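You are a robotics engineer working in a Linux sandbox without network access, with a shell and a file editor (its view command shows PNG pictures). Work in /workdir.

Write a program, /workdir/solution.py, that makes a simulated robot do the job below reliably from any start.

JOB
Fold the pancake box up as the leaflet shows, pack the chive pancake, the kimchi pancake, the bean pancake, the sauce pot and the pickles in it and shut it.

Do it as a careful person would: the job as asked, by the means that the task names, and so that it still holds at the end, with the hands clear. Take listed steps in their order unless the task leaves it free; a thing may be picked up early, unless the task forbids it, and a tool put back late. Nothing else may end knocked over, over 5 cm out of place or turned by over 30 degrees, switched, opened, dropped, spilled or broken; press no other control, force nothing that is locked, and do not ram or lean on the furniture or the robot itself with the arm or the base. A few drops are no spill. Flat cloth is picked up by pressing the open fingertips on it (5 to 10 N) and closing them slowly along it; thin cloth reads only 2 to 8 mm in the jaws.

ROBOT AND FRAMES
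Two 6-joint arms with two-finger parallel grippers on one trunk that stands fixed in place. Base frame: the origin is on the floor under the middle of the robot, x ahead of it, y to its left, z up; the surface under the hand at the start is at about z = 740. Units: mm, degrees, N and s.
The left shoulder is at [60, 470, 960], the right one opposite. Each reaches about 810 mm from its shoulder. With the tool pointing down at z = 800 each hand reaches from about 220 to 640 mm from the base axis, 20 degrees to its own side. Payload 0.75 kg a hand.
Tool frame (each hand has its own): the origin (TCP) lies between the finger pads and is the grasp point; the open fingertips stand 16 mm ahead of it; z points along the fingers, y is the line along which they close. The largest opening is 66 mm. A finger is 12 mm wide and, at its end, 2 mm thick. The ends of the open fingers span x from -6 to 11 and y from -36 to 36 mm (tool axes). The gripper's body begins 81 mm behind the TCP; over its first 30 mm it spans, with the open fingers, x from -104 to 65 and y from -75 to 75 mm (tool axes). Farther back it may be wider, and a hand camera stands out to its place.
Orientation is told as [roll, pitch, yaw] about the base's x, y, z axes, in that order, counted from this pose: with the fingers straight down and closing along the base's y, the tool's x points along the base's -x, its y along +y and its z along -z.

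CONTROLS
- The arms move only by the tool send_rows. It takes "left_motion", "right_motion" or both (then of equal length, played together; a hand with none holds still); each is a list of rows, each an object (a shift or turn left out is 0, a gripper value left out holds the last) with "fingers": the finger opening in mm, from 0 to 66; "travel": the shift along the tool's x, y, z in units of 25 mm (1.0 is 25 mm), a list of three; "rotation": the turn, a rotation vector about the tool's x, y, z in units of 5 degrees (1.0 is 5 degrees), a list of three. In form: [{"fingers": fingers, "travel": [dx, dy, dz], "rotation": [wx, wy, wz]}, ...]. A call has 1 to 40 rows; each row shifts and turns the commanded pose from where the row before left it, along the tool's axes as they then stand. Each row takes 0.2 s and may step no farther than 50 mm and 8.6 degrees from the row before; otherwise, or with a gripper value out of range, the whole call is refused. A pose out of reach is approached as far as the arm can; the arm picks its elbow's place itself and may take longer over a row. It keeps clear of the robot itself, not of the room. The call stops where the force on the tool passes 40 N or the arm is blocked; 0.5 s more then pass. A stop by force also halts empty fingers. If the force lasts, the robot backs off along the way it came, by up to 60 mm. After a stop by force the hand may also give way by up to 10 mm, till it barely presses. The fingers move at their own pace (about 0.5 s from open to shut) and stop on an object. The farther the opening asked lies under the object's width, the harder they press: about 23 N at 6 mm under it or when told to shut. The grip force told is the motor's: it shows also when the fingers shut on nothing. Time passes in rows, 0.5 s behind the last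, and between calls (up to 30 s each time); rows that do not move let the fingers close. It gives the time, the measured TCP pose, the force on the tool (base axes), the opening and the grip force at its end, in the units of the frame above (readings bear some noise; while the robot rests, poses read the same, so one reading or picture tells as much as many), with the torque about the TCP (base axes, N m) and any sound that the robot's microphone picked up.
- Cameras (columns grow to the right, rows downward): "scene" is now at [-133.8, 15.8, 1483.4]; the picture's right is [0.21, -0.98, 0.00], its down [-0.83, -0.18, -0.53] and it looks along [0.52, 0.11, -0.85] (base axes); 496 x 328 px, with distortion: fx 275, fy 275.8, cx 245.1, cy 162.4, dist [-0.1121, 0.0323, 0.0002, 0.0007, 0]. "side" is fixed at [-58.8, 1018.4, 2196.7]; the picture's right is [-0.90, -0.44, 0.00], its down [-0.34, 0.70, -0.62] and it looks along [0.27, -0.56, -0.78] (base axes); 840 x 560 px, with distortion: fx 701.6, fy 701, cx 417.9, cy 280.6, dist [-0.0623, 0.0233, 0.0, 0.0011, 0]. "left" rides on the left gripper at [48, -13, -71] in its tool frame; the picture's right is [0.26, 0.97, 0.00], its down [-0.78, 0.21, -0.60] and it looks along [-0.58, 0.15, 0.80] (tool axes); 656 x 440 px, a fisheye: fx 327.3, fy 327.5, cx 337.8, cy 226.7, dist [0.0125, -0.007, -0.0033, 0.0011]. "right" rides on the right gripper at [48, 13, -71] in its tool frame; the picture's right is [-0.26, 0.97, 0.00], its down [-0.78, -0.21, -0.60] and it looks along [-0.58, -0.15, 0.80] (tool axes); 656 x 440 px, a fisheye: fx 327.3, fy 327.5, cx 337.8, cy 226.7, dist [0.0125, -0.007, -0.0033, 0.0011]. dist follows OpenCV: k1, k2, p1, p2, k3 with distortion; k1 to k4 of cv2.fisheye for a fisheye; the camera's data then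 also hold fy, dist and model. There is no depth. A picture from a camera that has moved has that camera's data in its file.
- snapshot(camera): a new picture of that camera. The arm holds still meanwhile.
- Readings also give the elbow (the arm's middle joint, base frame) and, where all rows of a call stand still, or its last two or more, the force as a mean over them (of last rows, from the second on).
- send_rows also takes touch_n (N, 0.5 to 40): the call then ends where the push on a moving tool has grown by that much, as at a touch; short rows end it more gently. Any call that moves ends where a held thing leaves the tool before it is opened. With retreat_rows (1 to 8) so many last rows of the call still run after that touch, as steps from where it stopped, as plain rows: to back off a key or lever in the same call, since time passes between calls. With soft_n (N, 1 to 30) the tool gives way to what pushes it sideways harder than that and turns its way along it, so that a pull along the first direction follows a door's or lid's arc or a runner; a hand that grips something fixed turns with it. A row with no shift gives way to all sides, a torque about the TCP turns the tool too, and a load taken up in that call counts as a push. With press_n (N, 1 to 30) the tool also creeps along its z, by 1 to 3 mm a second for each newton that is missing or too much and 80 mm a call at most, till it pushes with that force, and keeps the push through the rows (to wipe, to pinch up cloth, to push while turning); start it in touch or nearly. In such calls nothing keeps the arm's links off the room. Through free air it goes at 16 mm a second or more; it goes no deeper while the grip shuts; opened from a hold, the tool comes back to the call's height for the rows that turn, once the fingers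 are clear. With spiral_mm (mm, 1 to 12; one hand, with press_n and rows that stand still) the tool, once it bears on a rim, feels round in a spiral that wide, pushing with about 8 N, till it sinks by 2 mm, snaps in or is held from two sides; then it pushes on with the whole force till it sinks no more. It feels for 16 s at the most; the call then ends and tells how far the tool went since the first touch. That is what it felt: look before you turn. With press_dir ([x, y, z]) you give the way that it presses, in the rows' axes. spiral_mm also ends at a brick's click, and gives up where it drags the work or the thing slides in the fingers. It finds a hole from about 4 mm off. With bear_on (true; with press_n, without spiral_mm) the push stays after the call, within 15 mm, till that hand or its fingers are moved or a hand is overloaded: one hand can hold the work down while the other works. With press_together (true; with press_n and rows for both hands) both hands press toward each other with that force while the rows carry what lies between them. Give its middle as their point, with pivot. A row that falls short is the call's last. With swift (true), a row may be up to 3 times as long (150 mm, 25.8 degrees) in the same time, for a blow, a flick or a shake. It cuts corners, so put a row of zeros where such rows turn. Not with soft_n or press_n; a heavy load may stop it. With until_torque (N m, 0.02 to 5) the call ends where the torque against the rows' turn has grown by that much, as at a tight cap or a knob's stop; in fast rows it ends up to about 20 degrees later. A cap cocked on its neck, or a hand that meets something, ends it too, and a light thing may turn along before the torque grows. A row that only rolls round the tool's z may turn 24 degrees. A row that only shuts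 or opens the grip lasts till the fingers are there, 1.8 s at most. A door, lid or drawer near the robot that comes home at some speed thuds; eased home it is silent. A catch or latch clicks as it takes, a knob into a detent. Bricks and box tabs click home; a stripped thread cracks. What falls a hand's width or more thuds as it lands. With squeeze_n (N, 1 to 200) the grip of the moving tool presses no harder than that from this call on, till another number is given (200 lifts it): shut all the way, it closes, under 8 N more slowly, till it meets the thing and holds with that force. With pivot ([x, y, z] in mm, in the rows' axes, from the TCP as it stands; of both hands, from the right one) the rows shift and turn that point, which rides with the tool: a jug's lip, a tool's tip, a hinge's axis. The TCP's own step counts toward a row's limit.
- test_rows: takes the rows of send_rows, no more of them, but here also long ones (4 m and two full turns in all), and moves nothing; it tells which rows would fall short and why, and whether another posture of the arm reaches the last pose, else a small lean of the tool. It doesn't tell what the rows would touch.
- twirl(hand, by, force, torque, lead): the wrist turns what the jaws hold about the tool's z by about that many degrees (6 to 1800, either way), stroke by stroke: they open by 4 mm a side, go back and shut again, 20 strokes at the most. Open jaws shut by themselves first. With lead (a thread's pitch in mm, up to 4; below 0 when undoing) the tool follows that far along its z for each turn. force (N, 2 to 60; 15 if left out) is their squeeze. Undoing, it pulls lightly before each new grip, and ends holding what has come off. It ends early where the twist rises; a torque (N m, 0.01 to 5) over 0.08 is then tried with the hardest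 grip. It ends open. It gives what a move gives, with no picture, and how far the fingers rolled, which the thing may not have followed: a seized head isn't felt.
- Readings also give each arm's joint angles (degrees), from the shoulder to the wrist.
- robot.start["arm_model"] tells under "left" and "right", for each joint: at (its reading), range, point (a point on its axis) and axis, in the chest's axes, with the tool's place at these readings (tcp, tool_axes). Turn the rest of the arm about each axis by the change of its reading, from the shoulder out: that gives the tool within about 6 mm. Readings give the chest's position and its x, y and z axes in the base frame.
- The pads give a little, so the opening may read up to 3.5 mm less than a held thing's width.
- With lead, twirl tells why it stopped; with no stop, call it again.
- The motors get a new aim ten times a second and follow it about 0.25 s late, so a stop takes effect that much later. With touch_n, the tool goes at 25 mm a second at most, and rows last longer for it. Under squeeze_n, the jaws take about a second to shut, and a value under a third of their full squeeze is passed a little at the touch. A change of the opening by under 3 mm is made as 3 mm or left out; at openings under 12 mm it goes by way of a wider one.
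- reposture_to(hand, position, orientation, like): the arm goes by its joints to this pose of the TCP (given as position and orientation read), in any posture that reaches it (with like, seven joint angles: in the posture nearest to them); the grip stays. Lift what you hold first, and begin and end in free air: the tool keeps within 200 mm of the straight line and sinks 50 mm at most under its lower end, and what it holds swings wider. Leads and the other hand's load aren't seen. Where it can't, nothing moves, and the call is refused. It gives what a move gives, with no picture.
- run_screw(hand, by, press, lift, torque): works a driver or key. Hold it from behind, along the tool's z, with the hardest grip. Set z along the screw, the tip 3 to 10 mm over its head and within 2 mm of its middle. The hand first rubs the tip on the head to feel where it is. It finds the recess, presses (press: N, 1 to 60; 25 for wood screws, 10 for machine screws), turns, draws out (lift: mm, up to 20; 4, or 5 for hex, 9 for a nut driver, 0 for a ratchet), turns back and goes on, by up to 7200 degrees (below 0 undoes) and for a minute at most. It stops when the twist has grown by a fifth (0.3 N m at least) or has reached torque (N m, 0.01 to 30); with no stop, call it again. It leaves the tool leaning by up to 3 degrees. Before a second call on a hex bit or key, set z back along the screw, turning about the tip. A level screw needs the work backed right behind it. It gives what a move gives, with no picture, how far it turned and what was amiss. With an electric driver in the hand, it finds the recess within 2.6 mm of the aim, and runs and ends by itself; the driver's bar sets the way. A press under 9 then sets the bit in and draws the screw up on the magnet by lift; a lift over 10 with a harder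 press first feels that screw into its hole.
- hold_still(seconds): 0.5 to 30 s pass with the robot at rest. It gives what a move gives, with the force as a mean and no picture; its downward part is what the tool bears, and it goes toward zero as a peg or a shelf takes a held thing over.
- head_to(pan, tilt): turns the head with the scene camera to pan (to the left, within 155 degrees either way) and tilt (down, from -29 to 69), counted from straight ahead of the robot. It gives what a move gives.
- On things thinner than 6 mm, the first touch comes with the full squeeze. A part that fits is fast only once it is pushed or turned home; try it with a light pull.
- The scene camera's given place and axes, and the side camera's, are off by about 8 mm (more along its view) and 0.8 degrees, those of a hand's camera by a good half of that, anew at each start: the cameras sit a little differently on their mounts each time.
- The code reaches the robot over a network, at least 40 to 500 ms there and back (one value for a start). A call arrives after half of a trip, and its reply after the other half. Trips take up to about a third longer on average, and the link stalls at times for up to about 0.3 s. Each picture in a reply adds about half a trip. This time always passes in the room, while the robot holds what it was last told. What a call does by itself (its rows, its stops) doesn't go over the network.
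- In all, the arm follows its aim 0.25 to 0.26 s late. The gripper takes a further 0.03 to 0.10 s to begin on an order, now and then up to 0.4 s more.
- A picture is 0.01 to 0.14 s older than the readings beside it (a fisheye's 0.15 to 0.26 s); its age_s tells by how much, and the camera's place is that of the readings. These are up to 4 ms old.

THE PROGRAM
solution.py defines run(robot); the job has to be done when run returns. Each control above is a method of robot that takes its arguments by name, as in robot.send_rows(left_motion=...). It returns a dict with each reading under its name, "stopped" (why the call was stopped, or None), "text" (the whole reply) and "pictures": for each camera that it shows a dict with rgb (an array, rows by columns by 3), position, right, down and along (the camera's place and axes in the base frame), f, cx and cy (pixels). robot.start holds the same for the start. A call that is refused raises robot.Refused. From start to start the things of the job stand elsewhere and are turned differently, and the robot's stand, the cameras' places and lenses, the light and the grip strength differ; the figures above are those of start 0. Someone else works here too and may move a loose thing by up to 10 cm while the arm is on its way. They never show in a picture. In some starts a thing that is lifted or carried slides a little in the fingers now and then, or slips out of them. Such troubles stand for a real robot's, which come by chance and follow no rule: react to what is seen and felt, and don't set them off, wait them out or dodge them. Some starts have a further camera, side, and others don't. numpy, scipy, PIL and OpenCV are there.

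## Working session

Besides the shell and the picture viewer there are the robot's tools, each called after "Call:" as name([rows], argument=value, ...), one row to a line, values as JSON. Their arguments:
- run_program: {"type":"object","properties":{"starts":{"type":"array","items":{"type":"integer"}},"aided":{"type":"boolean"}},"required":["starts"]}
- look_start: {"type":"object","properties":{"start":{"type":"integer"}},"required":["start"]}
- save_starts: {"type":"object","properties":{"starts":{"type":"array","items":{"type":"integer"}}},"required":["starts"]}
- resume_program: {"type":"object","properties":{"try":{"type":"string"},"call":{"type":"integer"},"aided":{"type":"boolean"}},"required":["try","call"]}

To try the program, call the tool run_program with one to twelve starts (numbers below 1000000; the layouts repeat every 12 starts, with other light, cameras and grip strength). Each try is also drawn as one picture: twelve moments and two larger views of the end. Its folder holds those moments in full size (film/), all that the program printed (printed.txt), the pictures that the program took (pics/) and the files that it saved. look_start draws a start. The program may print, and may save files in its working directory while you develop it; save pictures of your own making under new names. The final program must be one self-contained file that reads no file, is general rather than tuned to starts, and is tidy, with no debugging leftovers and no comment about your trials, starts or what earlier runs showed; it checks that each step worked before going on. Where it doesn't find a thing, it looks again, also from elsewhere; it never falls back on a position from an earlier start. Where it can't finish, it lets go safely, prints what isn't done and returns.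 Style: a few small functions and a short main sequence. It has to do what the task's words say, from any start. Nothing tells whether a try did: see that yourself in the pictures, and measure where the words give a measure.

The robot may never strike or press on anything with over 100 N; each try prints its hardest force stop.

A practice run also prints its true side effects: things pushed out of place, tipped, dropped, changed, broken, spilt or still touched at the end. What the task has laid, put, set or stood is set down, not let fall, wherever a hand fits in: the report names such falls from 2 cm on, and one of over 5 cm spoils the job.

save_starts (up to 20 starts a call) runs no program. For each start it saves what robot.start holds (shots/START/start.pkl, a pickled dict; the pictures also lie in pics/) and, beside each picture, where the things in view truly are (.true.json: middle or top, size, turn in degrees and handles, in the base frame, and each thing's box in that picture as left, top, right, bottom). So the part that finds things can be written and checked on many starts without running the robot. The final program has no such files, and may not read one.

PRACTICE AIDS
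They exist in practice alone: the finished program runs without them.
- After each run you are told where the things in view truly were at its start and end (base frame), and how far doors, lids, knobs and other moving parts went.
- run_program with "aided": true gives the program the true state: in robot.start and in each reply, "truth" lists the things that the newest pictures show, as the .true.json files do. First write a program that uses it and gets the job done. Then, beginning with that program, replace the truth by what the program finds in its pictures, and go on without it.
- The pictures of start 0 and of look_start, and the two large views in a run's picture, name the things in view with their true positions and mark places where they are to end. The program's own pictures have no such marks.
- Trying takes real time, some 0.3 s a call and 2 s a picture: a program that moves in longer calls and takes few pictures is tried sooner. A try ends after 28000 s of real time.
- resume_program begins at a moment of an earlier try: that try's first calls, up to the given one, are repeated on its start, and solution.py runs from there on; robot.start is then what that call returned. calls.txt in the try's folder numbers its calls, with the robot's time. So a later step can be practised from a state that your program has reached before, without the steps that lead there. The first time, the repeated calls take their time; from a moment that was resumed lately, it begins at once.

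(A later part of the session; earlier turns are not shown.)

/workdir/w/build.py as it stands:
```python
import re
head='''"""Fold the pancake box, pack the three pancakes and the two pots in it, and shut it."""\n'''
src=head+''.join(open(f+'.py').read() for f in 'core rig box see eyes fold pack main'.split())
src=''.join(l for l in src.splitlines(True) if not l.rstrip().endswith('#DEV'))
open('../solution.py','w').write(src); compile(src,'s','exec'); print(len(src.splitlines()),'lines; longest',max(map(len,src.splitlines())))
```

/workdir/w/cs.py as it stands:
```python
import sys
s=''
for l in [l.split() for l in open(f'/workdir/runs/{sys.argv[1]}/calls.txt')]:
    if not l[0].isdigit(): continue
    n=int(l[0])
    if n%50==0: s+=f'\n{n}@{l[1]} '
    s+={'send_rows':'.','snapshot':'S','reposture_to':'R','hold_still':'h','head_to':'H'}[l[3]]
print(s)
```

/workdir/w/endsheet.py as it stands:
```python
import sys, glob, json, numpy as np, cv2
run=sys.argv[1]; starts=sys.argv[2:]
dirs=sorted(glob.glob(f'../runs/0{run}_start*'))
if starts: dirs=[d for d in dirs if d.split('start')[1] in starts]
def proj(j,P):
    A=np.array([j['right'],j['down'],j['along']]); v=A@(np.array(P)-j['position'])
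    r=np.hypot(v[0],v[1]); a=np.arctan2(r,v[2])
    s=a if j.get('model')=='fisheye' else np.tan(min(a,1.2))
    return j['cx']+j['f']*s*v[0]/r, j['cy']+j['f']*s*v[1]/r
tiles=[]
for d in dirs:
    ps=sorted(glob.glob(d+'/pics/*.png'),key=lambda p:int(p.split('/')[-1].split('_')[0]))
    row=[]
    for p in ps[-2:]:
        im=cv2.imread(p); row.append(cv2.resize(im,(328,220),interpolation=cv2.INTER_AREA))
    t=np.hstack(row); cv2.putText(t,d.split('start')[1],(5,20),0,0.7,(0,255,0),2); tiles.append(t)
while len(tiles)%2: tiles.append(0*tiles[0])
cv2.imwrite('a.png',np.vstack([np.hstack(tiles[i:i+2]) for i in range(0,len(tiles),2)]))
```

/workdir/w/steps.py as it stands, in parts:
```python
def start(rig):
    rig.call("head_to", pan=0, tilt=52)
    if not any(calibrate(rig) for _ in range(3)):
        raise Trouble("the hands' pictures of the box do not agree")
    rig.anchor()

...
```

Call:
run_program(starts=[204,205,206,207,208,209,210,211,212,213,214,215])

```text
start 204: the program ran to its end; ended at 1432 s after 620 calls; force stops 0; side effects: none; picture: runs/074_start204/film.png
truly, at the start (base frame, mm): pancake box middle [394.0, 90.0, 741.0], turned 166.0 degrees; chive pancake middle [299.0, 345.0, 748.0], turned -34.0 degrees; pancake box inside top [394.0, 88.0, 743.0], turned 166.0 degrees; kimchi pancake middle [505.0, 437.0, 748.0], turned 110.0 degrees; bean pancake middle [571.0, 309.0, 748.0], turned 143.0 degrees; sauce pot middle [379.0, -353.0, 752.0], turned -25.0 degrees; pickles middle [524.0, -291.0, 752.0], turned -49.0 degrees; pancake box inner wall middle [437.0, 259.0, 741.0], turned to 0.0 degrees (shut 90.0, open 0.0); pancake box wall top middle [430.0, 233.0, 741.0], turned to -0.0 degrees (shut 90.0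, open 0.0); pancake box front wall middle [424.0, 207.0, 741.0], turned to -0.0 degrees (shut 90.0, open 0.0); pancake box right back ear middle [243.0, 3.0, 741.0], turned to 0.0 degrees (shut 90.0, open 0.0); pancake box right front ear middle [302.0, 239.0, 741.0], turned to -0.0 degrees (shut 90.0, open 0.0); pancake box back wall middle [365.0, -28.0, 741.0], turned to -0.0 degrees (shut 90.0, open 0.0); pancake box left front ear middle [546.0, 178.0, 741.0], turned to -0.0 degrees (shut 90.0, open 0.0); pancake box right lid wing middle [224.0, -115.0, 741.0], turned to 0.0 degrees (shut 90.0, open 0.0); pancake box lid middle [337.0, -140.0, 741.0], turned to 0.0 degrees (shut 90.0, open 0.0)
truly, at the end (base frame, mm): pancake box middle [405.0, -1.0, 741.0], turned -178.0 degrees; chive pancake middle [451.0, 23.0, 751.0], turned -88.0 degrees; pancake box inside top [405.0, -3.0, 743.0], turned -178.0 degrees; kimchi pancake middle [360.0, 26.0, 751.0], turned 92.0 degrees; bean pancake middle [407.0, -54.0, 751.0], turned 75.0 degrees; sauce pot middle [464.0, -54.0, 755.0], turned 6.0 degrees; pickles middle [346.0, -53.0, 755.0], turned 62.0 degrees
truly, parts that move: pancake box inner wall turns from 90 (shut) to 0 (open) degrees: 0 at the start, 0 to 109.2 on the way, 88.4 at the end; pancake box wall top turns from 90 (shut) to 0 (open) degrees: -0 at the start, -0 to 97.8 on the way, 90.7 at the end; pancake box front wall turns from 90 (shut) to 0 (open) degrees: -0 at the start, -0 to 90.5 on the way, 89.4 at the end; pancake box right back ear turns from 90 (shut) to 0 (open) degrees: 0 at the start, -60.2 to 161.2 on the way, 89.5 at the end; pancake box right front ear turns from 90 (shut) to 0 (open) degrees: -0 at the start, -60.2 to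 141.4 on the way, 89.6 at the end; pancake box back wall turns from 90 (shut) to 0 (open) degrees: -0 at the start, -0 to 90.5 on the way, 87.4 at the end; pancake box left front ear turns from 90 (shut) to 0 (open) degrees: -0 at the start, -71.4 to 148.5 on the way, 89.6 at the end; pancake box right lid wing turns from 90 (shut) to 0 (open) degrees: 0 at the start, 0 to 162.4 on the way, 93.9 at the end

start 205: the program ran to its end; ended at 1535 s after 655 calls; force stops 1, the hardest at 57 N; side effects: none; picture: runs/074_start205/film.png
truly, at the start (base frame, mm): pancake box middle [412.0, 69.0, 741.0], turned 172.0 degrees; chive pancake middle [338.0, 377.0, 748.0], turned -147.0 degrees; pancake box inside top [411.0, 67.0, 743.0], turned 172.0 degrees; kimchi pancake middle [484.0, 425.0, 748.0], turned 104.0 degrees; bean pancake middle [608.0, 409.0, 748.0], turned -103.0 degrees; sauce pot middle [339.0, -385.0, 752.0], turned 118.0 degrees; pickles middle [462.0, -364.0, 752.0], turned -18.0 degrees; pancake box inner wall middle [437.0, 242.0, 741.0], turned to 0.0 degrees (shut 90.0, open 0.0); pancake box wall top middle [433.0, 215.0, 741.0], turned to -0.0 degrees (shut 90.0, open 0.0); pancake box front wall middle [429.0, 188.0, 741.0], turned to -0.0 degrees (shut 90.0, open 0.0); pancake box right front ear middle [305.0, 208.0, 741.0], turned to -0.0 degrees (shut 90.0, open 0.0); pancake box back wall middle [394.0, -51.0, 741.0], turned to -0.0 degrees (shut 90.0, open 0.0); pancake box right back ear middle [270.0, -32.0, 741.0], turned to 0.0 degrees (shut 90.0, open 0.0); pancake box lid middle [378.0, -165.0, 741.0], turned to 0.0 degrees (shut 90.0, open 0.0); pancake box right lid wing middle [262.0, -152.0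, 741.0], turned to 0.0 degrees (shut 90.0, open 0.0); pancake box right side middle [287.0, 87.0, 741.0], turned to 0.0 degrees (shut 90.0, open 0.0)
truly, at the end (base frame, mm): pancake box middle [402.0, -5.0, 741.0], turned -180.0 degrees; chive pancake middle [447.0, 22.0, 751.0], turned 90.0 degrees; pancake box inside top [402.0, -7.0, 743.0], turned -180.0 degrees; kimchi pancake middle [357.0, 21.0, 751.0], turned 91.0 degrees; bean pancake middle [404.0, -60.0, 751.0], turned 177.0 degrees; sauce pot middle [461.0, -59.0, 755.0], turned 150.0 degrees; pickles middle [345.0, -59.0, 755.0], turned 103.0 degrees
truly, parts that move: pancake box inner wall turns from 90 (shut) to 0 (open) degrees: 0 at the start, 0 to 109.5 on the way, 88 at the end; pancake box wall top turns from 90 (shut) to 0 (open) degrees: -0 at the start, -0 to 97.7 on the way, 91.2 at the end; pancake box front wall turns from 90 (shut) to 0 (open) degrees: -0 at the start, -0 to 90 on the way, 89.4 at the end; pancake box right front ear turns from 90 (shut) to 0 (open) degrees: -0 at the start, -48.3 to 144.7 on the way, 89.6 at the end; pancake box back wall turns from 90 (shut) to 0 (open) degrees: -0 at the start, -0 to 90.5 on the way, 87.4 at the end; pancake box right back ear turns from 90 (shut) to 0 (open) degrees: 0 at the start, -48.3 to 163.8 on the way, 89.4 at the end; pancake box lid turns from 90 (shut) to 0 (open) degrees: 0 at the start, 0 to 92.9 on the way, 92.9 at the end; pancake box right lid wing turns from 90 (shut) to 0 (open) degrees: 0 at the start, 0 to 167.7 on the way, 97.8 at the end

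start 206: the program ran to its end; ended at 1466 s after 617 calls; force stops 0; side effects: none; picture: runs/074_start206/film.png
truly, at the start (base frame, mm): pancake box middle [401.0, 91.0, 741.0], turned 151.0 degrees; chive pancake middle [344.0, 363.0, 748.0], turned 100.0 degrees; pancake box inside top [400.0, 89.0, 743.0], turned 151.0 degrees; kimchi pancake middle [463.0, 398.0, 748.0], turned 125.0 degrees; bean pancake middle [577.0, 325.0, 748.0], turned 36.0 degrees; sauce pot middle [457.0, -280.0, 752.0], turned -26.0 degrees; pickles middle [509.0, -423.0, 752.0], turned -104.0 degrees; pancake box wall top middle [473.0, 220.0, 741.0], turned to -0.0 degrees (shut 90.0, open 0.0); pancake box front wall middle [460.0, 196.0, 741.0], turned to -0.0 degrees (shut 90.0, open 0.0); pancake box right front ear middle [351.0, 259.0, 741.0], turned to -0.0 degrees (shut 90.0, open 0.0); pancake box inner wall middle [486.0, 244.0, 741.0], turned to 0.0 degrees (shut 90.0, open 0.0); pancake box right side middle [291.0, 152.0, 741.0], turned to 0.0 degrees (shut 90.0, open 0.0); pancake box left front ear middle [570.0, 137.0, 741.0], turned to -0.0 degrees (shut 90.0, open 0.0); pancake box lid middle [286.0, -116.0, 741.0], turned to 0.0 degrees (shut 90.0, open 0.0); pancake box back wall middle [342.0, -15.0, 741.0], turned to -0.0 degrees (shut 90.0, open 0.0); pancake box right lid wing middle [183.0, -62.0, 741.0], turned to 0.0 degrees (shut 90.0, open 0.0)
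truly, at the end (base frame, mm): pancake box middle [404.0, -4.0, 741.0], turned -178.0 degrees; chive pancake middle [449.0, 22.0, 751.0], turned 92.0 degrees; pancake box inside top [404.0, -5.0, 743.0], turned -178.0 degrees; kimchi pancake middle [360.0, 20.0, 751.0], turned 92.0 degrees; bean pancake middle [406.0, -58.0, 751.0], turned -33.0 degrees; sauce pot middle [466.0, -54.0, 755.0], turned -6.0 degrees; pickles middle [349.0, -60.0, 755.0], turned 17.0 degrees
truly, parts that move: pancake box wall top turns from 90 (shut) to 0 (open) degrees: -0 at the start, -0 to 98.1 on the way, 91.4 at the end; pancake box front wall turns from 90 (shut) to 0 (open) degrees: -0 at the start, -0 to 90.5 on the way, 89.4 at the end; pancake box right front ear turns from 90 (shut) to 0 (open) degrees: -0 at the start, -66.6 to 141.2 on the way, 89.6 at the end; pancake box inner wall turns from 90 (shut) to 0 (open) degrees: 0 at the start, 0 to 109.2 on the way, 87.7 at the end; pancake box right side turns from 90 (shut) to 0 (open) degrees: 0 at the start, 0 to 157.1 on the way, 90.7 at the end; pancake box left front ear turns from 90 (shut) to 0 (open) degrees: -0 at the start, -69.7 to 160.3 on the way, 89.6 at the end; pancake box lid turns from 90 (shut) to 0 (open) degrees: 0 at the start, -0.1 to 92.9 on the way, 92.9 at the end; pancake box back wall turns from 90 (shut) to 0 (open) degrees: -0 at the start, -0 to 90.5 on the way, 87.4 at the end

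start 207: the program ran to its end; ended at 1407 s after 599 calls; force stops 0; side effects: none; picture: runs/074_start207/film.png
truly, at the start (base frame, mm): pancake box middle [418.0, 6.0, 741.0], turned 163.0 degrees; chive pancake middle [301.0, 305.0, 748.0], turned 146.0 degrees; pancake box inside top [418.0, 5.0, 743.0], turned 163.0 degrees; kimchi pancake middle [561.0, 275.0, 748.0], turned -29.0 degrees; bean pancake middle [443.0, 357.0, 748.0], turned -170.0 degrees; sauce pot middle [567.0, -487.0, 752.0], turned -56.0 degrees; pickles middle [318.0, -473.0, 752.0], turned 46.0 degrees; pancake box back wall middle [383.0, -109.0, 741.0], turned to -0.0 degrees (shut 90.0, open 0.0); pancake box right back ear middle [263.0, -71.0, 741.0], turned to 0.0 degrees (shut 90.0, open 0.0); pancake box lid middle [349.0, -219.0, 741.0], turned to 0.0 degrees (shut 90.0, open 0.0); pancake box right lid wing middle [237.0, -188.0, 741.0], turned to 0.0 degrees (shut 90.0, open 0.0); pancake box right front ear middle [335.0, 160.0, 741.0], turned to -0.0 degrees (shut 90.0, open 0.0); pancake box right side middle [298.0, 44.0, 741.0], turned to 0.0 degrees (shut 90.0, open 0.0); pancake box left back ear middle [503.0, -146.0, 741.0], turned to 0.0 degrees (shut 90.0, open 0.0); pancake box left lid wing middle [458.0, -257.0, 741.0], turned to 0.0 degrees (shut 90.0, open 0.0); pancake box front wall middle [454.0, 122.0, 741.0], turned to -0.0 degrees (shut 90.0, open 0.0)
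truly, at the end (base frame, mm): pancake box middle [389.0, -13.0, 741.0], turned 179.0 degrees; chive pancake middle [434.0, 12.0, 751.0], turned 88.0 degrees; pancake box inside top [389.0, -14.0, 743.0], turned 179.0 degrees; kimchi pancake middle [346.0, 14.0, 751.0], turned -92.0 degrees; bean pancake middle [386.0, -67.0, 751.0], turned 119.0 degrees; sauce pot middle [447.0, -66.0, 755.0], turned -7.0 degrees; pickles middle [330.0, -69.0, 755.0], turned 174.0 degrees
truly, parts that move: pancake box back wall turns from 90 (shut) to 0 (open) degrees: -0 at the start, -0 to 90.5 on the way, 87.5 at the end; pancake box right back ear turns from 90 (shut) to 0 (open) degrees: 0 at the start, -57.6 to 160 on the way, 89.5 at the end; pancake box lid turns from 90 (shut) to 0 (open) degrees: 0 at the start, 0 to 94.5 on the way, 94.5 at the end; pancake box right lid wing turns from 90 (shut) to 0 (open) degrees: 0 at the start, 0 to 165.3 on the way, 96.1 at the end; pancake box right front ear turns from 90 (shut) to 0 (open) degrees: -0 at the start, -57.7 to 138.2 on the way, 89.6 at the end; pancake box right side turns from 90 (shut) to 0 (open) degrees: 0 at the start, 0 to 154.4 on the way, 89.6 at the end; pancake box left back ear turns from 90 (shut) to 0 (open) degrees: 0 at the start, -68.2 to 172 on the way, 89.5 at the end; pancake box left lid wing turns from 90 (shut) to 0 (open) degrees: 0 at the start, -0.6 to 160.6 on the way, 94.2 at the end

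start 208: the program ran to its end; ended at 1559 s after 653 calls; force stops 0; side effects: none; picture: runs/074_start208/film.png
truly, at the start (base frame, mm): pancake box middle [432.0, 58.0, 741.0], turned 158.0 degrees; chive pancake middle [303.0, 391.0, 748.0], turned -132.0 degrees; pancake box inside top [432.0, 57.0, 743.0], turned 158.0 degrees; kimchi pancake middle [638.0, 428.0, 748.0], turned 130.0 degrees; bean pancake middle [585.0, 309.0, 748.0], turned 130.0 degrees; sauce pot middle [565.0, -389.0, 752.0], turned -25.0 degrees; pickles middle [435.0, -371.0, 752.0], turned -60.0 degrees; pancake box right front ear middle [361.0, 218.0, 741.0], turned to -0.0 degrees (shut 90.0, open 0.0); pancake box right side middle [316.0, 105.0, 741.0], turned to 0.0 degrees (shut 90.0, open 0.0); pancake box front wall middle [477.0, 170.0, 741.0], turned to -0.0 degrees (shut 90.0, open 0.0); pancake box wall top middle [488.0, 196.0, 741.0], turned to -0.0 degrees (shut 90.0, open 0.0); pancake box inner wall middle [498.0, 221.0, 741.0], turned to 0.0 degrees (shut 90.0, open 0.0); pancake box right lid wing middle [236.0, -121.0, 741.0], turned to 0.0 degrees (shut 90.0, open 0.0); pancake box right back ear middle [271.0, -7.0, 741.0], turned to 0.0 degrees (shut 90.0, open 0.0); pancake box lid middle [345.0, -161.0, 741.0], turned to 0.0 degrees (shut 90.0, open 0.0); pancake box back wall middle [388.0, -54.0, 741.0], turned to -0.0 degrees (shut 90.0, open 0.0)
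truly, at the end (base frame, mm): pancake box middle [396.0, 3.0, 741.0], turned -178.0 degrees; chive pancake middle [440.0, 29.0, 751.0], turned 92.0 degrees; pancake box inside top [396.0, 1.0, 743.0], turned -178.0 degrees; kimchi pancake middle [350.0, 28.0, 751.0], turned 92.0 degrees; bean pancake middle [396.0, -53.0, 751.0], turned 65.0 degrees; sauce pot middle [458.0, -47.0, 755.0], turned 17.0 degrees; pickles middle [340.0, -53.0, 755.0], turned 61.0 degrees
truly, parts that move: pancake box right front ear turns from 90 (shut) to 0 (open) degrees: -0 at the start, -60.8 to 146.9 on the way, 89.6 at the end; pancake box right side turns from 90 (shut) to 0 (open) degrees: 0 at the start, 0 to 155.3 on the way, 89.6 at the end; pancake box front wall turns from 90 (shut) to 0 (open) degrees: -0 at the start, -0 to 90.7 on the way, 89.4 at the end; pancake box wall top turns from 90 (shut) to 0 (open) degrees: -0 at the start, -0 to 97.9 on the way, 91.3 at the end; pancake box inner wall turns from 90 (shut) to 0 (open) degrees: 0 at the start, 0 to 109.7 on the way, 87.8 at the end; pancake box right lid wing turns from 90 (shut) to 0 (open) degrees: 0 at the start, 0 to 161.4 on the way, 91.4 at the end; pancake box right back ear turns from 90 (shut) to 0 (open) degrees: 0 at the start, -60.8 to 163.5 on the way, 89.5 at the end; pancake box lid turns from 90 (shut) to 0 (open) degrees: 0 at the start, 0 to 94.6 on the way, 94.5 at the end

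start 209: the program ran to its end; ended at 1445 s after 618 calls; force stops 0; side effects: none; picture: runs/074_start209/film.png
truly, at the start (base frame, mm): pancake box middle [456.0, 66.0, 741.0], turned 172.0 degrees; chive pancake middle [299.0, 294.0, 748.0], turned -92.0 degrees; pancake box inside top [456.0, 64.0, 743.0], turned 172.0 degrees; kimchi pancake middle [375.0, 423.0, 748.0], turned 53.0 degrees; bean pancake middle [636.0, 299.0, 748.0], turned -131.0 degrees; sauce pot middle [422.0, -376.0, 752.0], turned -51.0 degrees; pickles middle [496.0, -473.0, 752.0], turned -131.0 degrees; pancake box right front ear middle [350.0, 205.0, 741.0], turned to -0.0 degrees (shut 90.0, open 0.0); pancake box right back ear middle [314.0, -35.0, 741.0], turned to 0.0 degrees (shut 90.0, open 0.0); pancake box front wall middle [474.0, 185.0, 741.0], turned to -0.0 degrees (shut 90.0, open 0.0); pancake box wall top middle [478.0, 212.0, 741.0], turned to -0.0 degrees (shut 90.0, open 0.0); pancake box right side middle [332.0, 84.0, 741.0], turned to 0.0 degrees (shut 90.0, open 0.0); pancake box right lid wing middle [306.0, -154.0, 741.0], turned to 0.0 degrees (shut 90.0, open 0.0); pancake box inner wall middle [482.0, 239.0, 741.0], turned to 0.0 degrees (shut 90.0, open 0.0); pancake box back wall middle [438.0, -54.0, 741.0], turned to -0.0 degrees (shut 90.0, open 0.0); pancake box lid middle [421.0, -168.0, 741.0], turned to 0.0 degrees (shut 90.0, open 0.0)
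truly, at the end (base frame, mm): pancake box middle [394.0, -4.0, 741.0], turned 179.0 degrees; chive pancake middle [439.0, 17.0, 751.0], turned -92.0 degrees; pancake box inside top [394.0, -6.0, 743.0], turned 179.0 degrees; kimchi pancake middle [349.0, 27.0, 751.0], turned -92.0 degrees; bean pancake middle [393.0, -60.0, 751.0], turned 158.0 degrees; sauce pot middle [453.0, -58.0, 755.0], turned -11.0 degrees; pickles middle [334.0, -57.0, 755.0], turned -1.0 degrees
truly, parts that move: pancake box right front ear turns from 90 (shut) to 0 (open) degrees: -0 at the start, -57.8 to 145.2 on the way, 89.6 at the end; pancake box right back ear turns from 90 (shut) to 0 (open) degrees: 0 at the start, -57.8 to 162.8 on the way, 89.4 at the end; pancake box front wall turns from 90 (shut) to 0 (open) degrees: -0 at the start, -0 to 89.9 on the way, 89.4 at the end; pancake box wall top turns from 90 (shut) to 0 (open) degrees: -0 at the start, -0 to 98 on the way, 90.2 at the end; pancake box right side turns from 90 (shut) to 0 (open) degrees: 0 at the start, 0 to 154.4 on the way, 89.2 at the end; pancake box right lid wing turns from 90 (shut) to 0 (open) degrees: 0 at the start, 0 to 161.8 on the way, 94.5 at the end; pancake box inner wall turns from 90 (shut) to 0 (open) degrees: 0 at the start, 0 to 109.2 on the way, 88.9 at the end; pancake box back wall turns from 90 (shut) to 0 (open) degrees: -0 at the start, -0 to 90.5 on the way, 87.4 at the end

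start 210: the program ran to its end; ended at 1532 s after 630 calls; force stops 0; side effects: none; picture: runs/074_start210/film.png
truly, at the start (base frame, mm): pancake box middle [439.0, -37.0, 741.0], turned -179.0 degrees; chive pancake middle [373.0, 353.0, 748.0], turned 89.0 degrees; pancake box inside top [439.0, -39.0, 743.0], turned -179.0 degrees; kimchi pancake middle [587.0, 312.0, 748.0], turned -93.0 degrees; bean pancake middle [402.0, 227.0, 748.0], turned 66.0 degrees; sauce pot middle [362.0, -502.0, 752.0], turned -61.0 degrees; pickles middle [431.0, -602.0, 752.0], turned -143.0 degrees; pancake box right front ear middle [311.0, 83.0, 741.0], turned to -0.0 degrees (shut 90.0, open 0.0); pancake box wall top middle [437.0, 111.0, 741.0], turned to -0.0 degrees (shut 90.0, open 0.0); pancake box inner wall middle [436.0, 138.0, 741.0], turned to 0.0 degrees (shut 90.0, open 0.0); pancake box front wall middle [437.0, 84.0, 741.0], turned to -0.0 degrees (shut 90.0, open 0.0); pancake box right back ear middle [315.0, -159.0, 741.0], turned to 0.0 degrees (shut 90.0, open 0.0); pancake box right side middle [313.0, -39.0, 741.0], turned to 0.0 degrees (shut 90.0, open 0.0); pancake box back wall middle [440.0, -158.0, 741.0], turned to -0.0 degrees (shut 90.0, open 0.0); pancake box right lid wing middle [326.0, -278.0, 741.0], turned to 0.0 degrees (shut 90.0, open 0.0); pancake box lid middle [442.0, -273.0, 741.0], turned to 0.0 degrees (shut 90.0, open 0.0)
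truly, at the end (base frame, mm): pancake box middle [395.0, -7.0, 741.0], turned -180.0 degrees; chive pancake middle [435.0, 19.0, 751.0], turned 90.0 degrees; pancake box inside top [395.0, -9.0, 743.0], turned -180.0 degrees; kimchi pancake middle [349.0, 22.0, 751.0], turned -89.0 degrees; bean pancake middle [392.0, -62.0, 751.0], turned 14.0 degrees; sauce pot middle [455.0, -61.0, 755.0], turned -2.0 degrees; pickles middle [339.0, -62.0, 755.0], turned 7.0 degrees
truly, parts that move: pancake box right front ear turns from 90 (shut) to 0 (open) degrees: -0 at the start, -54.5 to 139.1 on the way, 89.6 at the end; pancake box wall top turns from 90 (shut) to 0 (open) degrees: -0 at the start, -0 to 97.8 on the way, 91.1 at the end; pancake box inner wall turns from 90 (shut) to 0 (open) degrees: 0 at the start, 0 to 109 on the way, 88 at the end; pancake box front wall turns from 90 (shut) to 0 (open) degrees: -0 at the start, -0 to 89.9 on the way, 89.4 at the end; pancake box right back ear turns from 90 (shut) to 0 (open) degrees: 0 at the start, -54.4 to 170.6 on the way, 89.4 at the end; pancake box right side turns from 90 (shut) to 0 (open) degrees: 0 at the start, 0 to 153.4 on the way, 89.5 at the end; pancake box back wall turns from 90 (shut) to 0 (open) degrees: -0 at the start, -0 to 90.5 on the way, 87.5 at the end; pancake box right lid wing turns from 90 (shut) to 0 (open) degrees: 0 at the start, 0 to 165.7 on the way, 96.6 at the end

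start 211: the program ran to its end; ended at 1736 s after 640 calls; force stops 0; side effects: none; picture: runs/074_start211/film.png
truly, at the start (base frame, mm): pancake box middle [477.0, -37.0, 741.0], turned 20.0 degrees; chive pancake middle [349.0, 373.0, 748.0], turned -29.0 degrees; pancake box inside top [476.0, -35.0, 743.0], turned 20.0 degrees; kimchi pancake middle [580.0, 500.0, 748.0], turned -153.0 degrees; bean pancake middle [636.0, 223.0, 748.0], turned -170.0 degrees; sauce pot middle [712.0, -292.0, 752.0], turned 151.0 degrees; pickles middle [528.0, -303.0, 752.0], turned 162.0 degrees; pancake box left side middle [359.0, -80.0, 741.0], turned to 0.0 degrees (shut 90.0, open 0.0); pancake box lid middle [395.0, 185.0, 741.0], turned to 0.0 degrees (shut 90.0, open 0.0); pancake box lid flap middle [356.0, 289.0, 741.0], turned to 0.0 degrees (shut 90.0, open 0.0); pancake box left back ear middle [317.0, 32.0, 741.0], turned to 0.0 degrees (shut 90.0, open 0.0); pancake box left lid wing middle [285.0, 148.0, 741.0], turned to 0.0 degrees (shut 90.0, open 0.0); pancake box left front ear middle [401.0, -195.0, 741.0], turned to -0.0 degrees (shut 90.0, open 0.0); pancake box right lid wing middle [502.0, 228.0, 741.0], turned to 0.0 degrees (shut 90.0, open 0.0); pancake box back wall middle [435.0, 77.0, 741.0], turned to -0.0 degrees (shut 90.0, open 0.0); pancake box front wall middle [519.0, -150.0, 741.0], turned to -0.0 degrees (shut 90.0, open 0.0)
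truly, at the end (base frame, mm): pancake box middle [399.0, -6.0, 741.0], turned -1.0 degrees; chive pancake middle [443.0, 30.0, 751.0], turned -90.0 degrees; pancake box inside top [399.0, -4.0, 743.0], turned -1.0 degrees; kimchi pancake middle [356.0, 28.0, 751.0], turned 89.0 degrees; bean pancake middle [400.0, -53.0, 751.0], turned 120.0 degrees; sauce pot middle [457.0, -53.0, 755.0], turned 179.0 degrees; pickles middle [342.0, -52.0, 755.0], turned -88.0 degrees
truly, parts that move: pancake box left side turns from 90 (shut) to 0 (open) degrees: 0 at the start, 0 to 157.3 on the way, 89.6 at the end; pancake box lid turns from 90 (shut) to 0 (open) degrees: 0 at the start, 0 to 92.8 on the way, 92.8 at the end; pancake box lid flap turns from 90 (shut) to 0 (open) degrees: 0 at the start, -7.5 to 113.5 on the way, 86.8 at the end; pancake box left back ear turns from 90 (shut) to 0 (open) degrees: 0 at the start, -67.2 to 160.9 on the way, 89.4 at the end; pancake box left lid wing turns from 90 (shut) to 0 (open) degrees: 0 at the start, 0 to 163.2 on the way, 95.2 at the end; pancake box left front ear turns from 90 (shut) to 0 (open) degrees: -0 at the start, -67.2 to 145.7 on the way, 89.6 at the end; pancake box right lid wing turns from 90 (shut) to 0 (open) degrees: 0 at the start, 0 to 167.8 on the way, 99.2 at the end; pancake box back wall turns from 90 (shut) to 0 (open) degrees: -0 at the start, -0 to 90.5 on the way, 87.4 at the end

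start 212: the program ran to its end; ended at 1508 s after 620 calls; force stops 0; side effects: none; picture: runs/074_start212/film.png
truly, at the start (base frame, mm): pancake box middle [432.0, 35.0, 741.0], turned 169.0 degrees; chive pancake middle [371.0, 399.0, 748.0], turned 118.0 degrees; pancake box inside top [432.0, 33.0, 743.0], turned 169.0 degrees; kimchi pancake middle [689.0, 287.0, 748.0], turned 85.0 degrees; bean pancake middle [307.0, 266.0, 748.0], turned 117.0 degrees; sauce pot middle [382.0, -555.0, 752.0], turned 65.0 degrees; pickles middle [558.0, -542.0, 752.0], turned -23.0 degrees; pancake box right front ear middle [332.0, 179.0, 741.0], turned to -0.0 degrees (shut 90.0, open 0.0); pancake box right side middle [309.0, 59.0, 741.0], turned to 0.0 degrees (shut 90.0, open 0.0); pancake box right lid wing middle [274.0, -178.0, 741.0], turned to 0.0 degrees (shut 90.0, open 0.0); pancake box lid middle [388.0, -197.0, 741.0], turned to 0.0 degrees (shut 90.0, open 0.0); pancake box right back ear middle [286.0, -59.0, 741.0], turned to 0.0 degrees (shut 90.0, open 0.0); pancake box front wall middle [455.0, 154.0, 741.0], turned to -0.0 degrees (shut 90.0, open 0.0); pancake box back wall middle [410.0, -83.0, 741.0], turned to -0.0 degrees (shut 90.0, open 0.0); pancake box wall top middle [460.0, 181.0, 741.0], turned to -0.0 degrees (shut 90.0, open 0.0); pancake box inner wall middle [465.0, 207.0, 741.0], turned to 0.0 degrees (shut 90.0, open 0.0)
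truly, at the end (base frame, mm): pancake box middle [395.0, -5.0, 741.0], turned 179.0 degrees; chive pancake middle [439.0, 19.0, 751.0], turned 90.0 degrees; pancake box inside top [395.0, -7.0, 743.0], turned 179.0 degrees; kimchi pancake middle [350.0, 24.0, 751.0], turned 90.0 degrees; bean pancake middle [391.0, -59.0, 751.0], turned 63.0 degrees; sauce pot middle [453.0, -62.0, 755.0], turned 126.0 degrees; pickles middle [335.0, -56.0, 755.0], turned 117.0 degrees
truly, parts that move: pancake box right front ear turns from 90 (shut) to 0 (open) degrees: -0 at the start, -63 to 147.4 on the way, 89.6 at the end; pancake box right side turns from 90 (shut) to 0 (open) degrees: 0 at the start, 0 to 156 on the way, 89.3 at the end; pancake box right lid wing turns from 90 (shut) to 0 (open) degrees: 0 at the start, -0.4 to 163 on the way, 95.3 at the end; pancake box lid turns from 90 (shut) to 0 (open) degrees: 0 at the start, 0 to 92.9 on the way, 92.9 at the end; pancake box right back ear turns from 90 (shut) to 0 (open) degrees: 0 at the start, -63 to 166.1 on the way, 89.4 at the end; pancake box front wall turns from 90 (shut) to 0 (open) degrees: -0 at the start, -0 to 90 on the way, 89.4 at the end; pancake box back wall turns from 90 (shut) to 0 (open) degrees: -0 at the start, -0 to 90.5 on the way, 87.4 at the end; pancake box wall top turns from 90 (shut) to 0 (open) degrees: -0 at the start, -0 to 97.8 on the way, 91 at the end

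start 213: the program ran to its end; ended at 1655 s after 601 calls; force stops 0; side effects: none; picture: runs/074_start213/film.png
truly, at the start (base frame, mm): pancake box middle [436.0, -33.0, 741.0], turned -178.0 degrees; chive pancake middle [446.0, 453.0, 748.0], turned 38.0 degrees; pancake box inside top [436.0, -35.0, 743.0], turned -178.0 degrees; kimchi pancake middle [381.0, 316.0, 748.0], turned -70.0 degrees; bean pancake middle [661.0, 312.0, 748.0], turned -113.0 degrees; sauce pot middle [382.0, -463.0, 752.0], turned 18.0 degrees; pickles middle [627.0, -411.0, 752.0], turned -41.0 degrees; pancake box inner wall middle [432.0, 142.0, 741.0], turned to 0.0 degrees (shut 90.0, open 0.0); pancake box wall top middle [432.0, 115.0, 741.0], turned to -0.0 degrees (shut 90.0, open 0.0); pancake box front wall middle [433.0, 88.0, 741.0], turned to -0.0 degrees (shut 90.0, open 0.0); pancake box right front ear middle [308.0, 86.0, 741.0], turned to -0.0 degrees (shut 90.0, open 0.0); pancake box right back ear middle [314.0, -157.0, 741.0], turned to 0.0 degrees (shut 90.0, open 0.0); pancake box back wall middle [440.0, -154.0, 741.0], turned to -0.0 degrees (shut 90.0, open 0.0); pancake box right lid wing middle [327.0, -276.0, 741.0], turned to 0.0 degrees (shut 90.0, open 0.0); pancake box lid middle [443.0, -269.0, 741.0], turned to 0.0 degrees (shut 90.0, open 0.0); pancake box left front ear middle [558.0, 93.0, 741.0], turned to -0.0 degrees (shut 90.0, open 0.0)
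truly, at the end (base frame, mm): pancake box middle [396.0, -4.0, 741.0], turned -180.0 degrees; chive pancake middle [442.0, 20.0, 751.0], turned -90.0 degrees; pancake box inside top [396.0, -6.0, 743.0], turned -180.0 degrees; kimchi pancake middle [352.0, 22.0, 751.0], turned -89.0 degrees; bean pancake middle [399.0, -60.0, 751.0], turned 178.0 degrees; sauce pot middle [455.0, -57.0, 755.0], turned 66.0 degrees; pickles middle [340.0, -59.0, 755.0], turned 78.0 degrees
truly, parts that move: pancake box inner wall turns from 90 (shut) to 0 (open) degrees: 0 at the start, 0 to 109.4 on the way, 88.6 at the end; pancake box wall top turns from 90 (shut) to 0 (open) degrees: -0 at the start, -0 to 97.7 on the way, 90.6 at the end; pancake box front wall turns from 90 (shut) to 0 (open) degrees: -0 at the start, -0 to 90.5 on the way, 89.4 at the end; pancake box right front ear turns from 90 (shut) to 0 (open) degrees: -0 at the start, -63 to 143.6 on the way, 89.6 at the end; pancake box right back ear turns from 90 (shut) to 0 (open) degrees: 0 at the start, -62.9 to 163 on the way, 89.4 at the end; pancake box back wall turns from 90 (shut) to 0 (open) degrees: -0 at the start, -0 to 90.5 on the way, 87.4 at the end; pancake box right lid wing turns from 90 (shut) to 0 (open) degrees: 0 at the start, 0 to 163.3 on the way, 95.6 at the end; pancake box lid turns from 90 (shut) to 0 (open) degrees: 0 at the start, 0 to 92.8 on the way, 92.8 at the end

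start 214: the program ran to its end; ended at 1632 s after 625 calls; force stops 0; side effects: none; picture: runs/074_start214/film.png
truly, at the start (base frame, mm): pancake box middle [453.0, -8.0, 741.0], turned 16.0 degrees; chive pancake middle [312.0, 405.0, 748.0], turned -102.0 degrees; pancake box inside top [452.0, -6.0, 743.0], turned 16.0 degrees; kimchi pancake middle [444.0, 515.0, 748.0], turned 45.0 degrees; bean pancake middle [661.0, 292.0, 748.0], turned -160.0 degrees; sauce pot middle [323.0, -331.0, 752.0], turned 71.0 degrees; pickles middle [537.0, -418.0, 752.0], turned 75.0 degrees; pancake box lid middle [389.0, 220.0, 741.0], turned to 0.0 degrees (shut 90.0, open 0.0); pancake box back wall middle [420.0, 109.0, 741.0], turned to -0.0 degrees (shut 90.0, open 0.0); pancake box right lid wing middle [499.0, 254.0, 741.0], turned to 0.0 degrees (shut 90.0, open 0.0); pancake box lid flap middle [359.0, 327.0, 741.0], turned to 0.0 degrees (shut 90.0, open 0.0); pancake box left lid wing middle [276.0, 192.0, 741.0], turned to 0.0 degrees (shut 90.0, open 0.0); pancake box right back ear middle [541.0, 142.0, 741.0], turned to 0.0 degrees (shut 90.0, open 0.0); pancake box left back ear middle [299.0, 74.0, 741.0], turned to 0.0 degrees (shut 90.0, open 0.0); pancake box left side middle [332.0, -42.0, 741.0], turned to 0.0 degrees (shut 90.0, open 0.0); pancake box right side middle [574.0, 26.0, 741.0], turned to 0.0 degrees (shut 90.0, open 0.0)
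truly, at the end (base frame, mm): pancake box middle [398.0, -2.0, 741.0], turned 2.0 degrees; chive pancake middle [443.0, 30.0, 751.0], turned 92.0 degrees; pancake box inside top [398.0, 0.0, 743.0], turned 2.0 degrees; kimchi pancake middle [356.0, 24.0, 751.0], turned -87.0 degrees; bean pancake middle [401.0, -49.0, 751.0], turned 133.0 degrees; sauce pot middle [457.0, -46.0, 755.0], turned 93.0 degrees; pickles middle [344.0, -53.0, 755.0], turned -163.0 degrees
truly, parts that move: pancake box lid turns from 90 (shut) to 0 (open) degrees: 0 at the start, 0 to 92.9 on the way, 92.9 at the end; pancake box back wall turns from 90 (shut) to 0 (open) degrees: -0 at the start, -0 to 90.7 on the way, 87.4 at the end; pancake box right lid wing turns from 90 (shut) to 0 (open) degrees: 0 at the start, -0.8 to 168.4 on the way, 96.1 at the end; pancake box lid flap turns from 90 (shut) to 0 (open) degrees: 0 at the start, -6.1 to 112.4 on the way, 86.8 at the end; pancake box left lid wing turns from 90 (shut) to 0 (open) degrees: 0 at the start, 0 to 162.9 on the way, 95.4 at the end; pancake box right back ear turns from 90 (shut) to 0 (open) degrees: 0 at the start, -65.3 to 172 on the way, 89.5 at the end; pancake box left back ear turns from 90 (shut) to 0 (open) degrees: 0 at the start, -59 to 164.2 on the way, 89.5 at the end; pancake box left side turns from 90 (shut) to 0 (open) degrees: 0 at the start, 0 to 154.7 on the way, 90.7 at the end

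start 215: the program ran to its end; ended at 1530 s after 644 calls; force stops 0; side effects: none; picture: runs/074_start215/film.png
truly, at the start (base frame, mm): pancake box middle [420.0, 123.0, 741.0], turned 157.0 degrees; chive pancake middle [607.0, 339.0, 748.0], turned -64.0 degrees; pancake box inside top [419.0, 121.0, 743.0], turned 157.0 degrees; kimchi pancake middle [329.0, 409.0, 748.0], turned 156.0 degrees; bean pancake middle [408.0, 524.0, 748.0], turned 130.0 degrees; sauce pot middle [317.0, -290.0, 752.0], turned -12.0 degrees; pickles middle [447.0, -356.0, 752.0], turned -110.0 degrees; pancake box back wall middle [373.0, 11.0, 741.0], turned to -0.0 degrees (shut 90.0, open 0.0); pancake box lid middle [329.0, -95.0, 741.0], turned to 0.0 degrees (shut 90.0, open 0.0); pancake box right back ear middle [258.0, 60.0, 741.0], turned to 0.0 degrees (shut 90.0, open 0.0); pancake box right lid wing middle [221.0, -54.0, 741.0], turned to 0.0 degrees (shut 90.0, open 0.0); pancake box left back ear middle [490.0, -36.0, 741.0], turned to 0.0 degrees (shut 90.0, open 0.0); pancake box left lid wing middle [435.0, -143.0, 741.0], turned to 0.0 degrees (shut 90.0, open 0.0); pancake box right front ear middle [351.0, 284.0, 741.0], turned to -0.0 degrees (shut 90.0, open 0.0); pancake box lid flap middle [287.0, -198.0, 741.0], turned to 0.0 degrees (shut 90.0, open 0.0); pancake box right side middle [304.0, 171.0, 741.0], turned to 0.0 degrees (shut 90.0, open 0.0)
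truly, at the end (base frame, mm): pancake box middle [397.0, -2.0, 741.0], turned 180.0 degrees; chive pancake middle [442.0, 26.0, 751.0], turned -90.0 degrees; pancake box inside top [397.0, -4.0, 743.0], turned 180.0 degrees; kimchi pancake middle [352.0, 27.0, 751.0], turned 89.0 degrees; bean pancake middle [396.0, -57.0, 751.0], turned 29.0 degrees; sauce pot middle [461.0, -59.0, 755.0], turned 10.0 degrees; pickles middle [341.0, -58.0, 755.0], turned 0.0 degrees
truly, parts that move: pancake box back wall turns from 90 (shut) to 0 (open) degrees: -0 at the start, -0 to 90.5 on the way, 87.4 at the end; pancake box lid turns from 90 (shut) to 0 (open) degrees: 0 at the start, 0 to 92.8 on the way, 92.8 at the end; pancake box right back ear turns from 90 (shut) to 0 (open) degrees: 0 at the start, -60.4 to 161.6 on the way, 89.4 at the end; pancake box right lid wing turns from 90 (shut) to 0 (open) degrees: 0 at the start, 0 to 161.6 on the way, 93.6 at the end; pancake box left back ear turns from 90 (shut) to 0 (open) degrees: 0 at the start, -68.1 to 170.4 on the way, 89.4 at the end; pancake box left lid wing turns from 90 (shut) to 0 (open) degrees: 0 at the start, 0 to 165.5 on the way, 97.5 at the end; pancake box right front ear turns from 90 (shut) to 0 (open) degrees: -0 at the start, -60.4 to 147.4 on the way, 89.6 at the end; pancake box lid flap turns from 90 (shut) to 0 (open) degrees: 0 at the start, -6.2 to 113.3 on the way, 86.8 at the end
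```

```bash
cd /workdir; cmp solution.py w/bak60/final_v3.py && echo same-as-v3; for d in runs/074_start*; do echo -n "$(basename $d):[$(head -3 $d/printed.txt)] "; done; echo; cd w; python3 cs.py 074_start205; python3 cs.py 073_start193; grep -v -E "^[0-9]+ [0-9.]+ s (send_rows|snapshot|hold_still|reposture_to|head_to)$" ../runs/074_start205/calls.txt | head; python3 endsheet.py 74
```

```text
same-as-v3
074_start204:[] 074_start205:[] 074_start206:[] 074_start207:[] 074_start208:[] 074_start209:[] 074_start210:[] 074_start211:[] 074_start212:[] 074_start213:[] 074_start214:[] 074_start215:[] 
H.RR.S.SS.SS.SS.SS.SS.SS.SS.SS.SS.SS.S.....S...S.
50@85.4 ..S.........S.S.....S...S...S..........S........SS
100@165.2 ...S..........S........h...S........SS......SS....
150@289.0 S............RR.SS......SS......S.........S.......
200@399.2 ...h...S........SS......S....h....S........S....h.
250@525.8 ...S........S....h....S........S....h....S........
300@642.5 S...............S..................h............S.
350@773.6 .......S...............S.............S............
400@922.7 R.S............S.............S.............S.R..SS
450@1084.5 ..S....S...S....S............S...SS..S.....S...S..
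500@1178.0 .S.........S...SS..S.....S...S...S............S.S.
550@1259.0 ..SS...S....S...S....S...........S...SS...S...S...
600@1345.2 S...S.........S...SS...............S............SS
650@1511.8 ..SS..
H.RR.S.SS.SS.SS.SS.SS.SS.SS.SS.SS.SS.SS.SS.S.....
50@85.5 S...S...S.........S.S..S...S...S............S.....
100@170.6 ...SS......S.........S........h...S........SS.....
150@301.7 .SS....S..........S..........h...S........SS...S..
200@428.2 ..h....S.....S....h....S........S....h....S.......
250@564.4 .S....h....S.......S..............S...............
300@701.2 ...h.............S.....S..............S...........
350@856.2 S............S.............S............R.S.......
400@1031.2 ......S.R..SS..S..S...S....S............S...SS..S.
450@1140.2 ....S...S...S..........S...SS..S.....S....S.S...SS
500@1222.6 ..S.....S...S...S..........S...SS...S...S...S....S
550@1323.2 ......S...SS...S...S...S...S......S...SS..........
600@1448.7 .....S............SS..SS..
```

View /workdir/w/a.png

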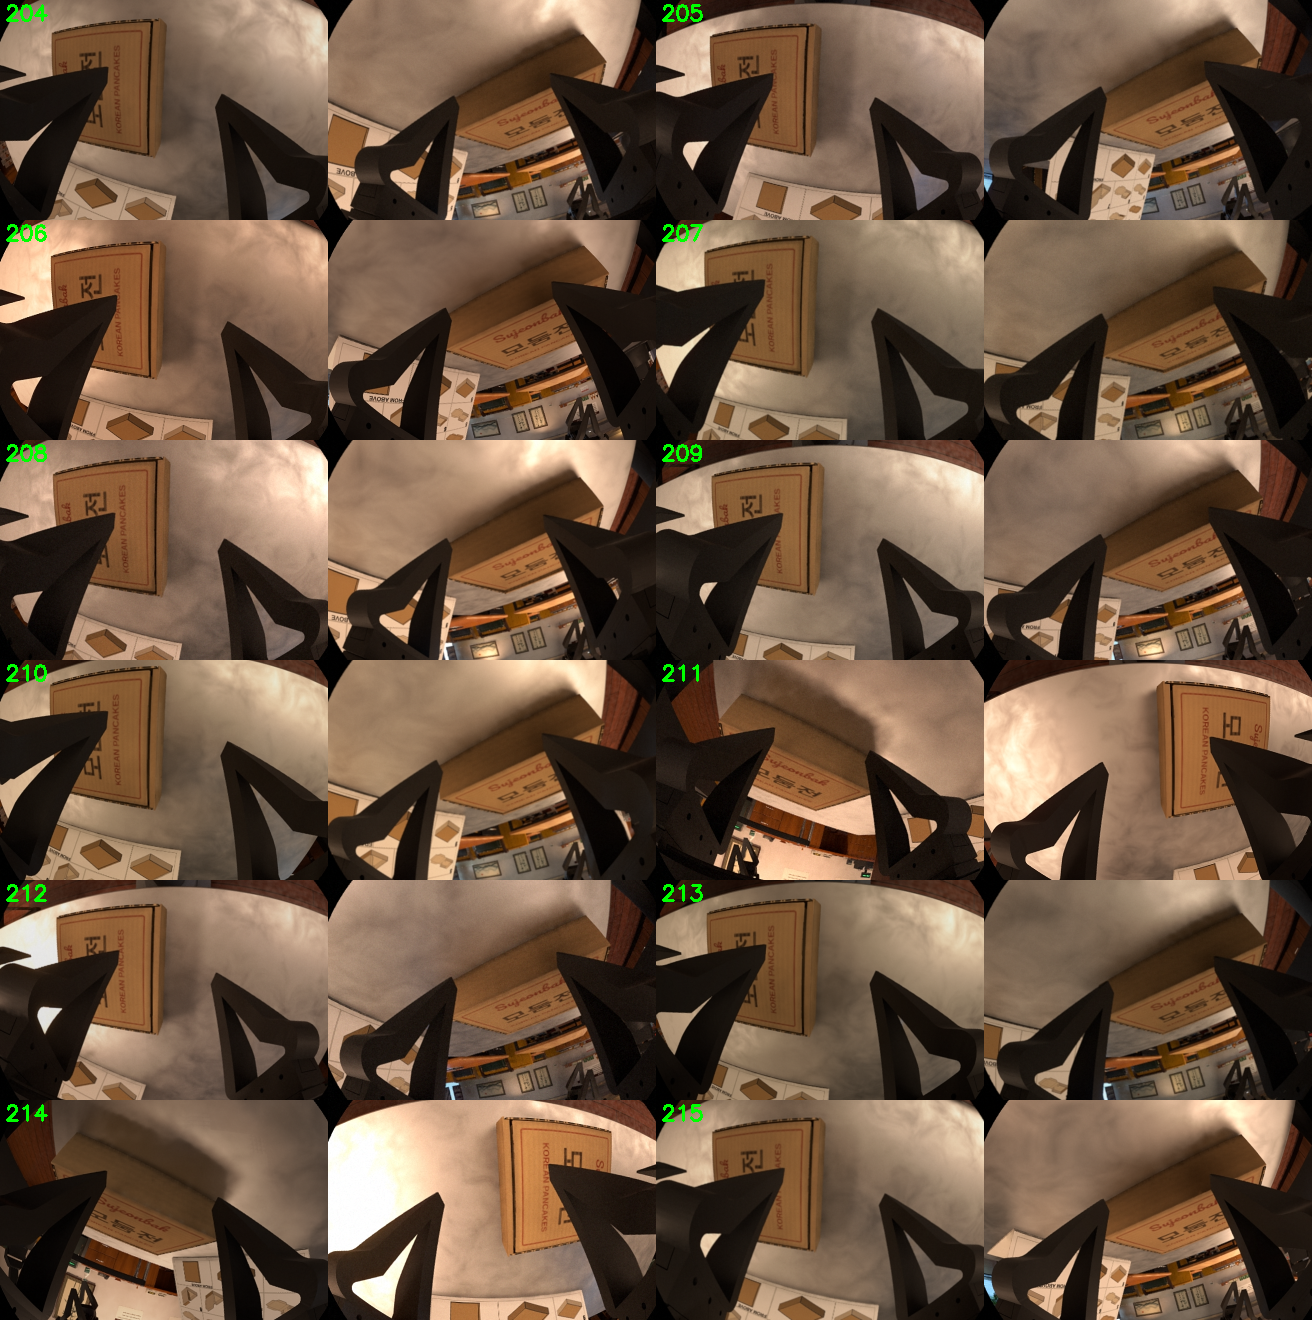

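```bash
cd /workdir && sed -n 148,186p runs/074_start205/calls.txt | tr '\n' ';'; echo; sed -n 186,206p runs/074_start205/calls.txt | tr '\n' ';'; echo; ls runs/074_start205/film; ls runs/074_start205/pics | grep png | sed -n 40,56p | tr '\n' ' '; cat w/sh4.py
```

```text
148 286.2 s send_rows;149 288.9 s send_rows;150 289.0 s snapshot;151 294.3 s send_rows;152 296.1 s send_rows;153 297.1 s send_rows;154 298.1 s send_rows;155 299.1 s send_rows;156 302.7 s send_rows;157 305.8 s send_rows;158 307.2 s send_rows;159 309.2 s send_rows;160 310.6 s send_rows;161 312.6 s send_rows;162 314.2 s send_rows;163 315.0 s reposture_to;164 315.9 s reposture_to;165 321.2 s send_rows;166 321.3 s snapshot;167 321.4 s snapshot;168 326.7 s send_rows;169 328.5 s send_rows;170 330.9 s send_rows;171 333.6 s send_rows;172 336.4 s send_rows;173 339.4 s send_rows;174 339.5 s snapshot;175 339.7 s snapshot;176 345.3 s send_rows;177 347.1 s send_rows;178 348.1 s send_rows;179 349.1 s send_rows;180 350.1 s send_rows;181 352.7 s send_rows;182 352.8 s snapshot;183 358.2 s send_rows;184 360.0 s send_rows;185 361.0 s send_rows;186 362.0 s send_rows;
186 362.0 s send_rows;187 365.8 s send_rows;188 369.4 s send_rows;189 372.2 s send_rows;190 374.1 s send_rows;191 379.3 s send_rows;192 379.4 s snapshot;193 385.2 s send_rows;194 387.0 s send_rows;195 388.0 s send_rows;196 389.1 s send_rows;197 390.1 s send_rows;198 397.2 s send_rows;199 398.2 s send_rows;200 399.2 s send_rows;201 400.2 s send_rows;202 401.2 s send_rows;203 406.8 s hold_still;204 410.6 s send_rows;205 412.2 s send_rows;206 417.5 s send_rows;
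00_0s.png
01_59s.png
02_97s.png
03_165s.png
04_238s.png
05_379s.png
06_528s.png
07_770s.png
08_900s.png
09_1119s.png
10_1309s.png
11_1535s.png
153_right.png 164_left.png 165_right.png 173_left.png 174_right.png 180_right.png 198_left.png 199_right.png 207_left.png 208_right.png 215_right.png 227_right.png 243_right.png 253_left.png 254_right.png 262_right.png 273_right.png import sys
from PIL import Image
p='/workdir/runs/'+sys.argv[1]+'/pics/'
ns=[n.replace('l','_left') if n.endswith('l') else n.replace('r','_right') for n in sys.argv[2:]]
w,h=(656,440) if len(ns)<=2 else (492,330)
c=2 if len(ns)<=4 else 3
W=Image.new('RGB',(w*c,h*((len(ns)+c-1)//c)))
for i,n in enumerate(ns): W.paste(Image.open(p+n+'.png').resize((w,h)),((i%c)*w,(i//c)*h))
W.save('/workdir/w/a.png')
```

```bash
cd /workdir && cat > solution.py <<'EOF'
def run(robot):
    print(robot.start["text"])
    for camera in ("scene", "left", "right", "side"):
        try:
            robot.snapshot(camera=camera)
        except robot.Refused:
            pass
EOF
```

```text
(no output)
```

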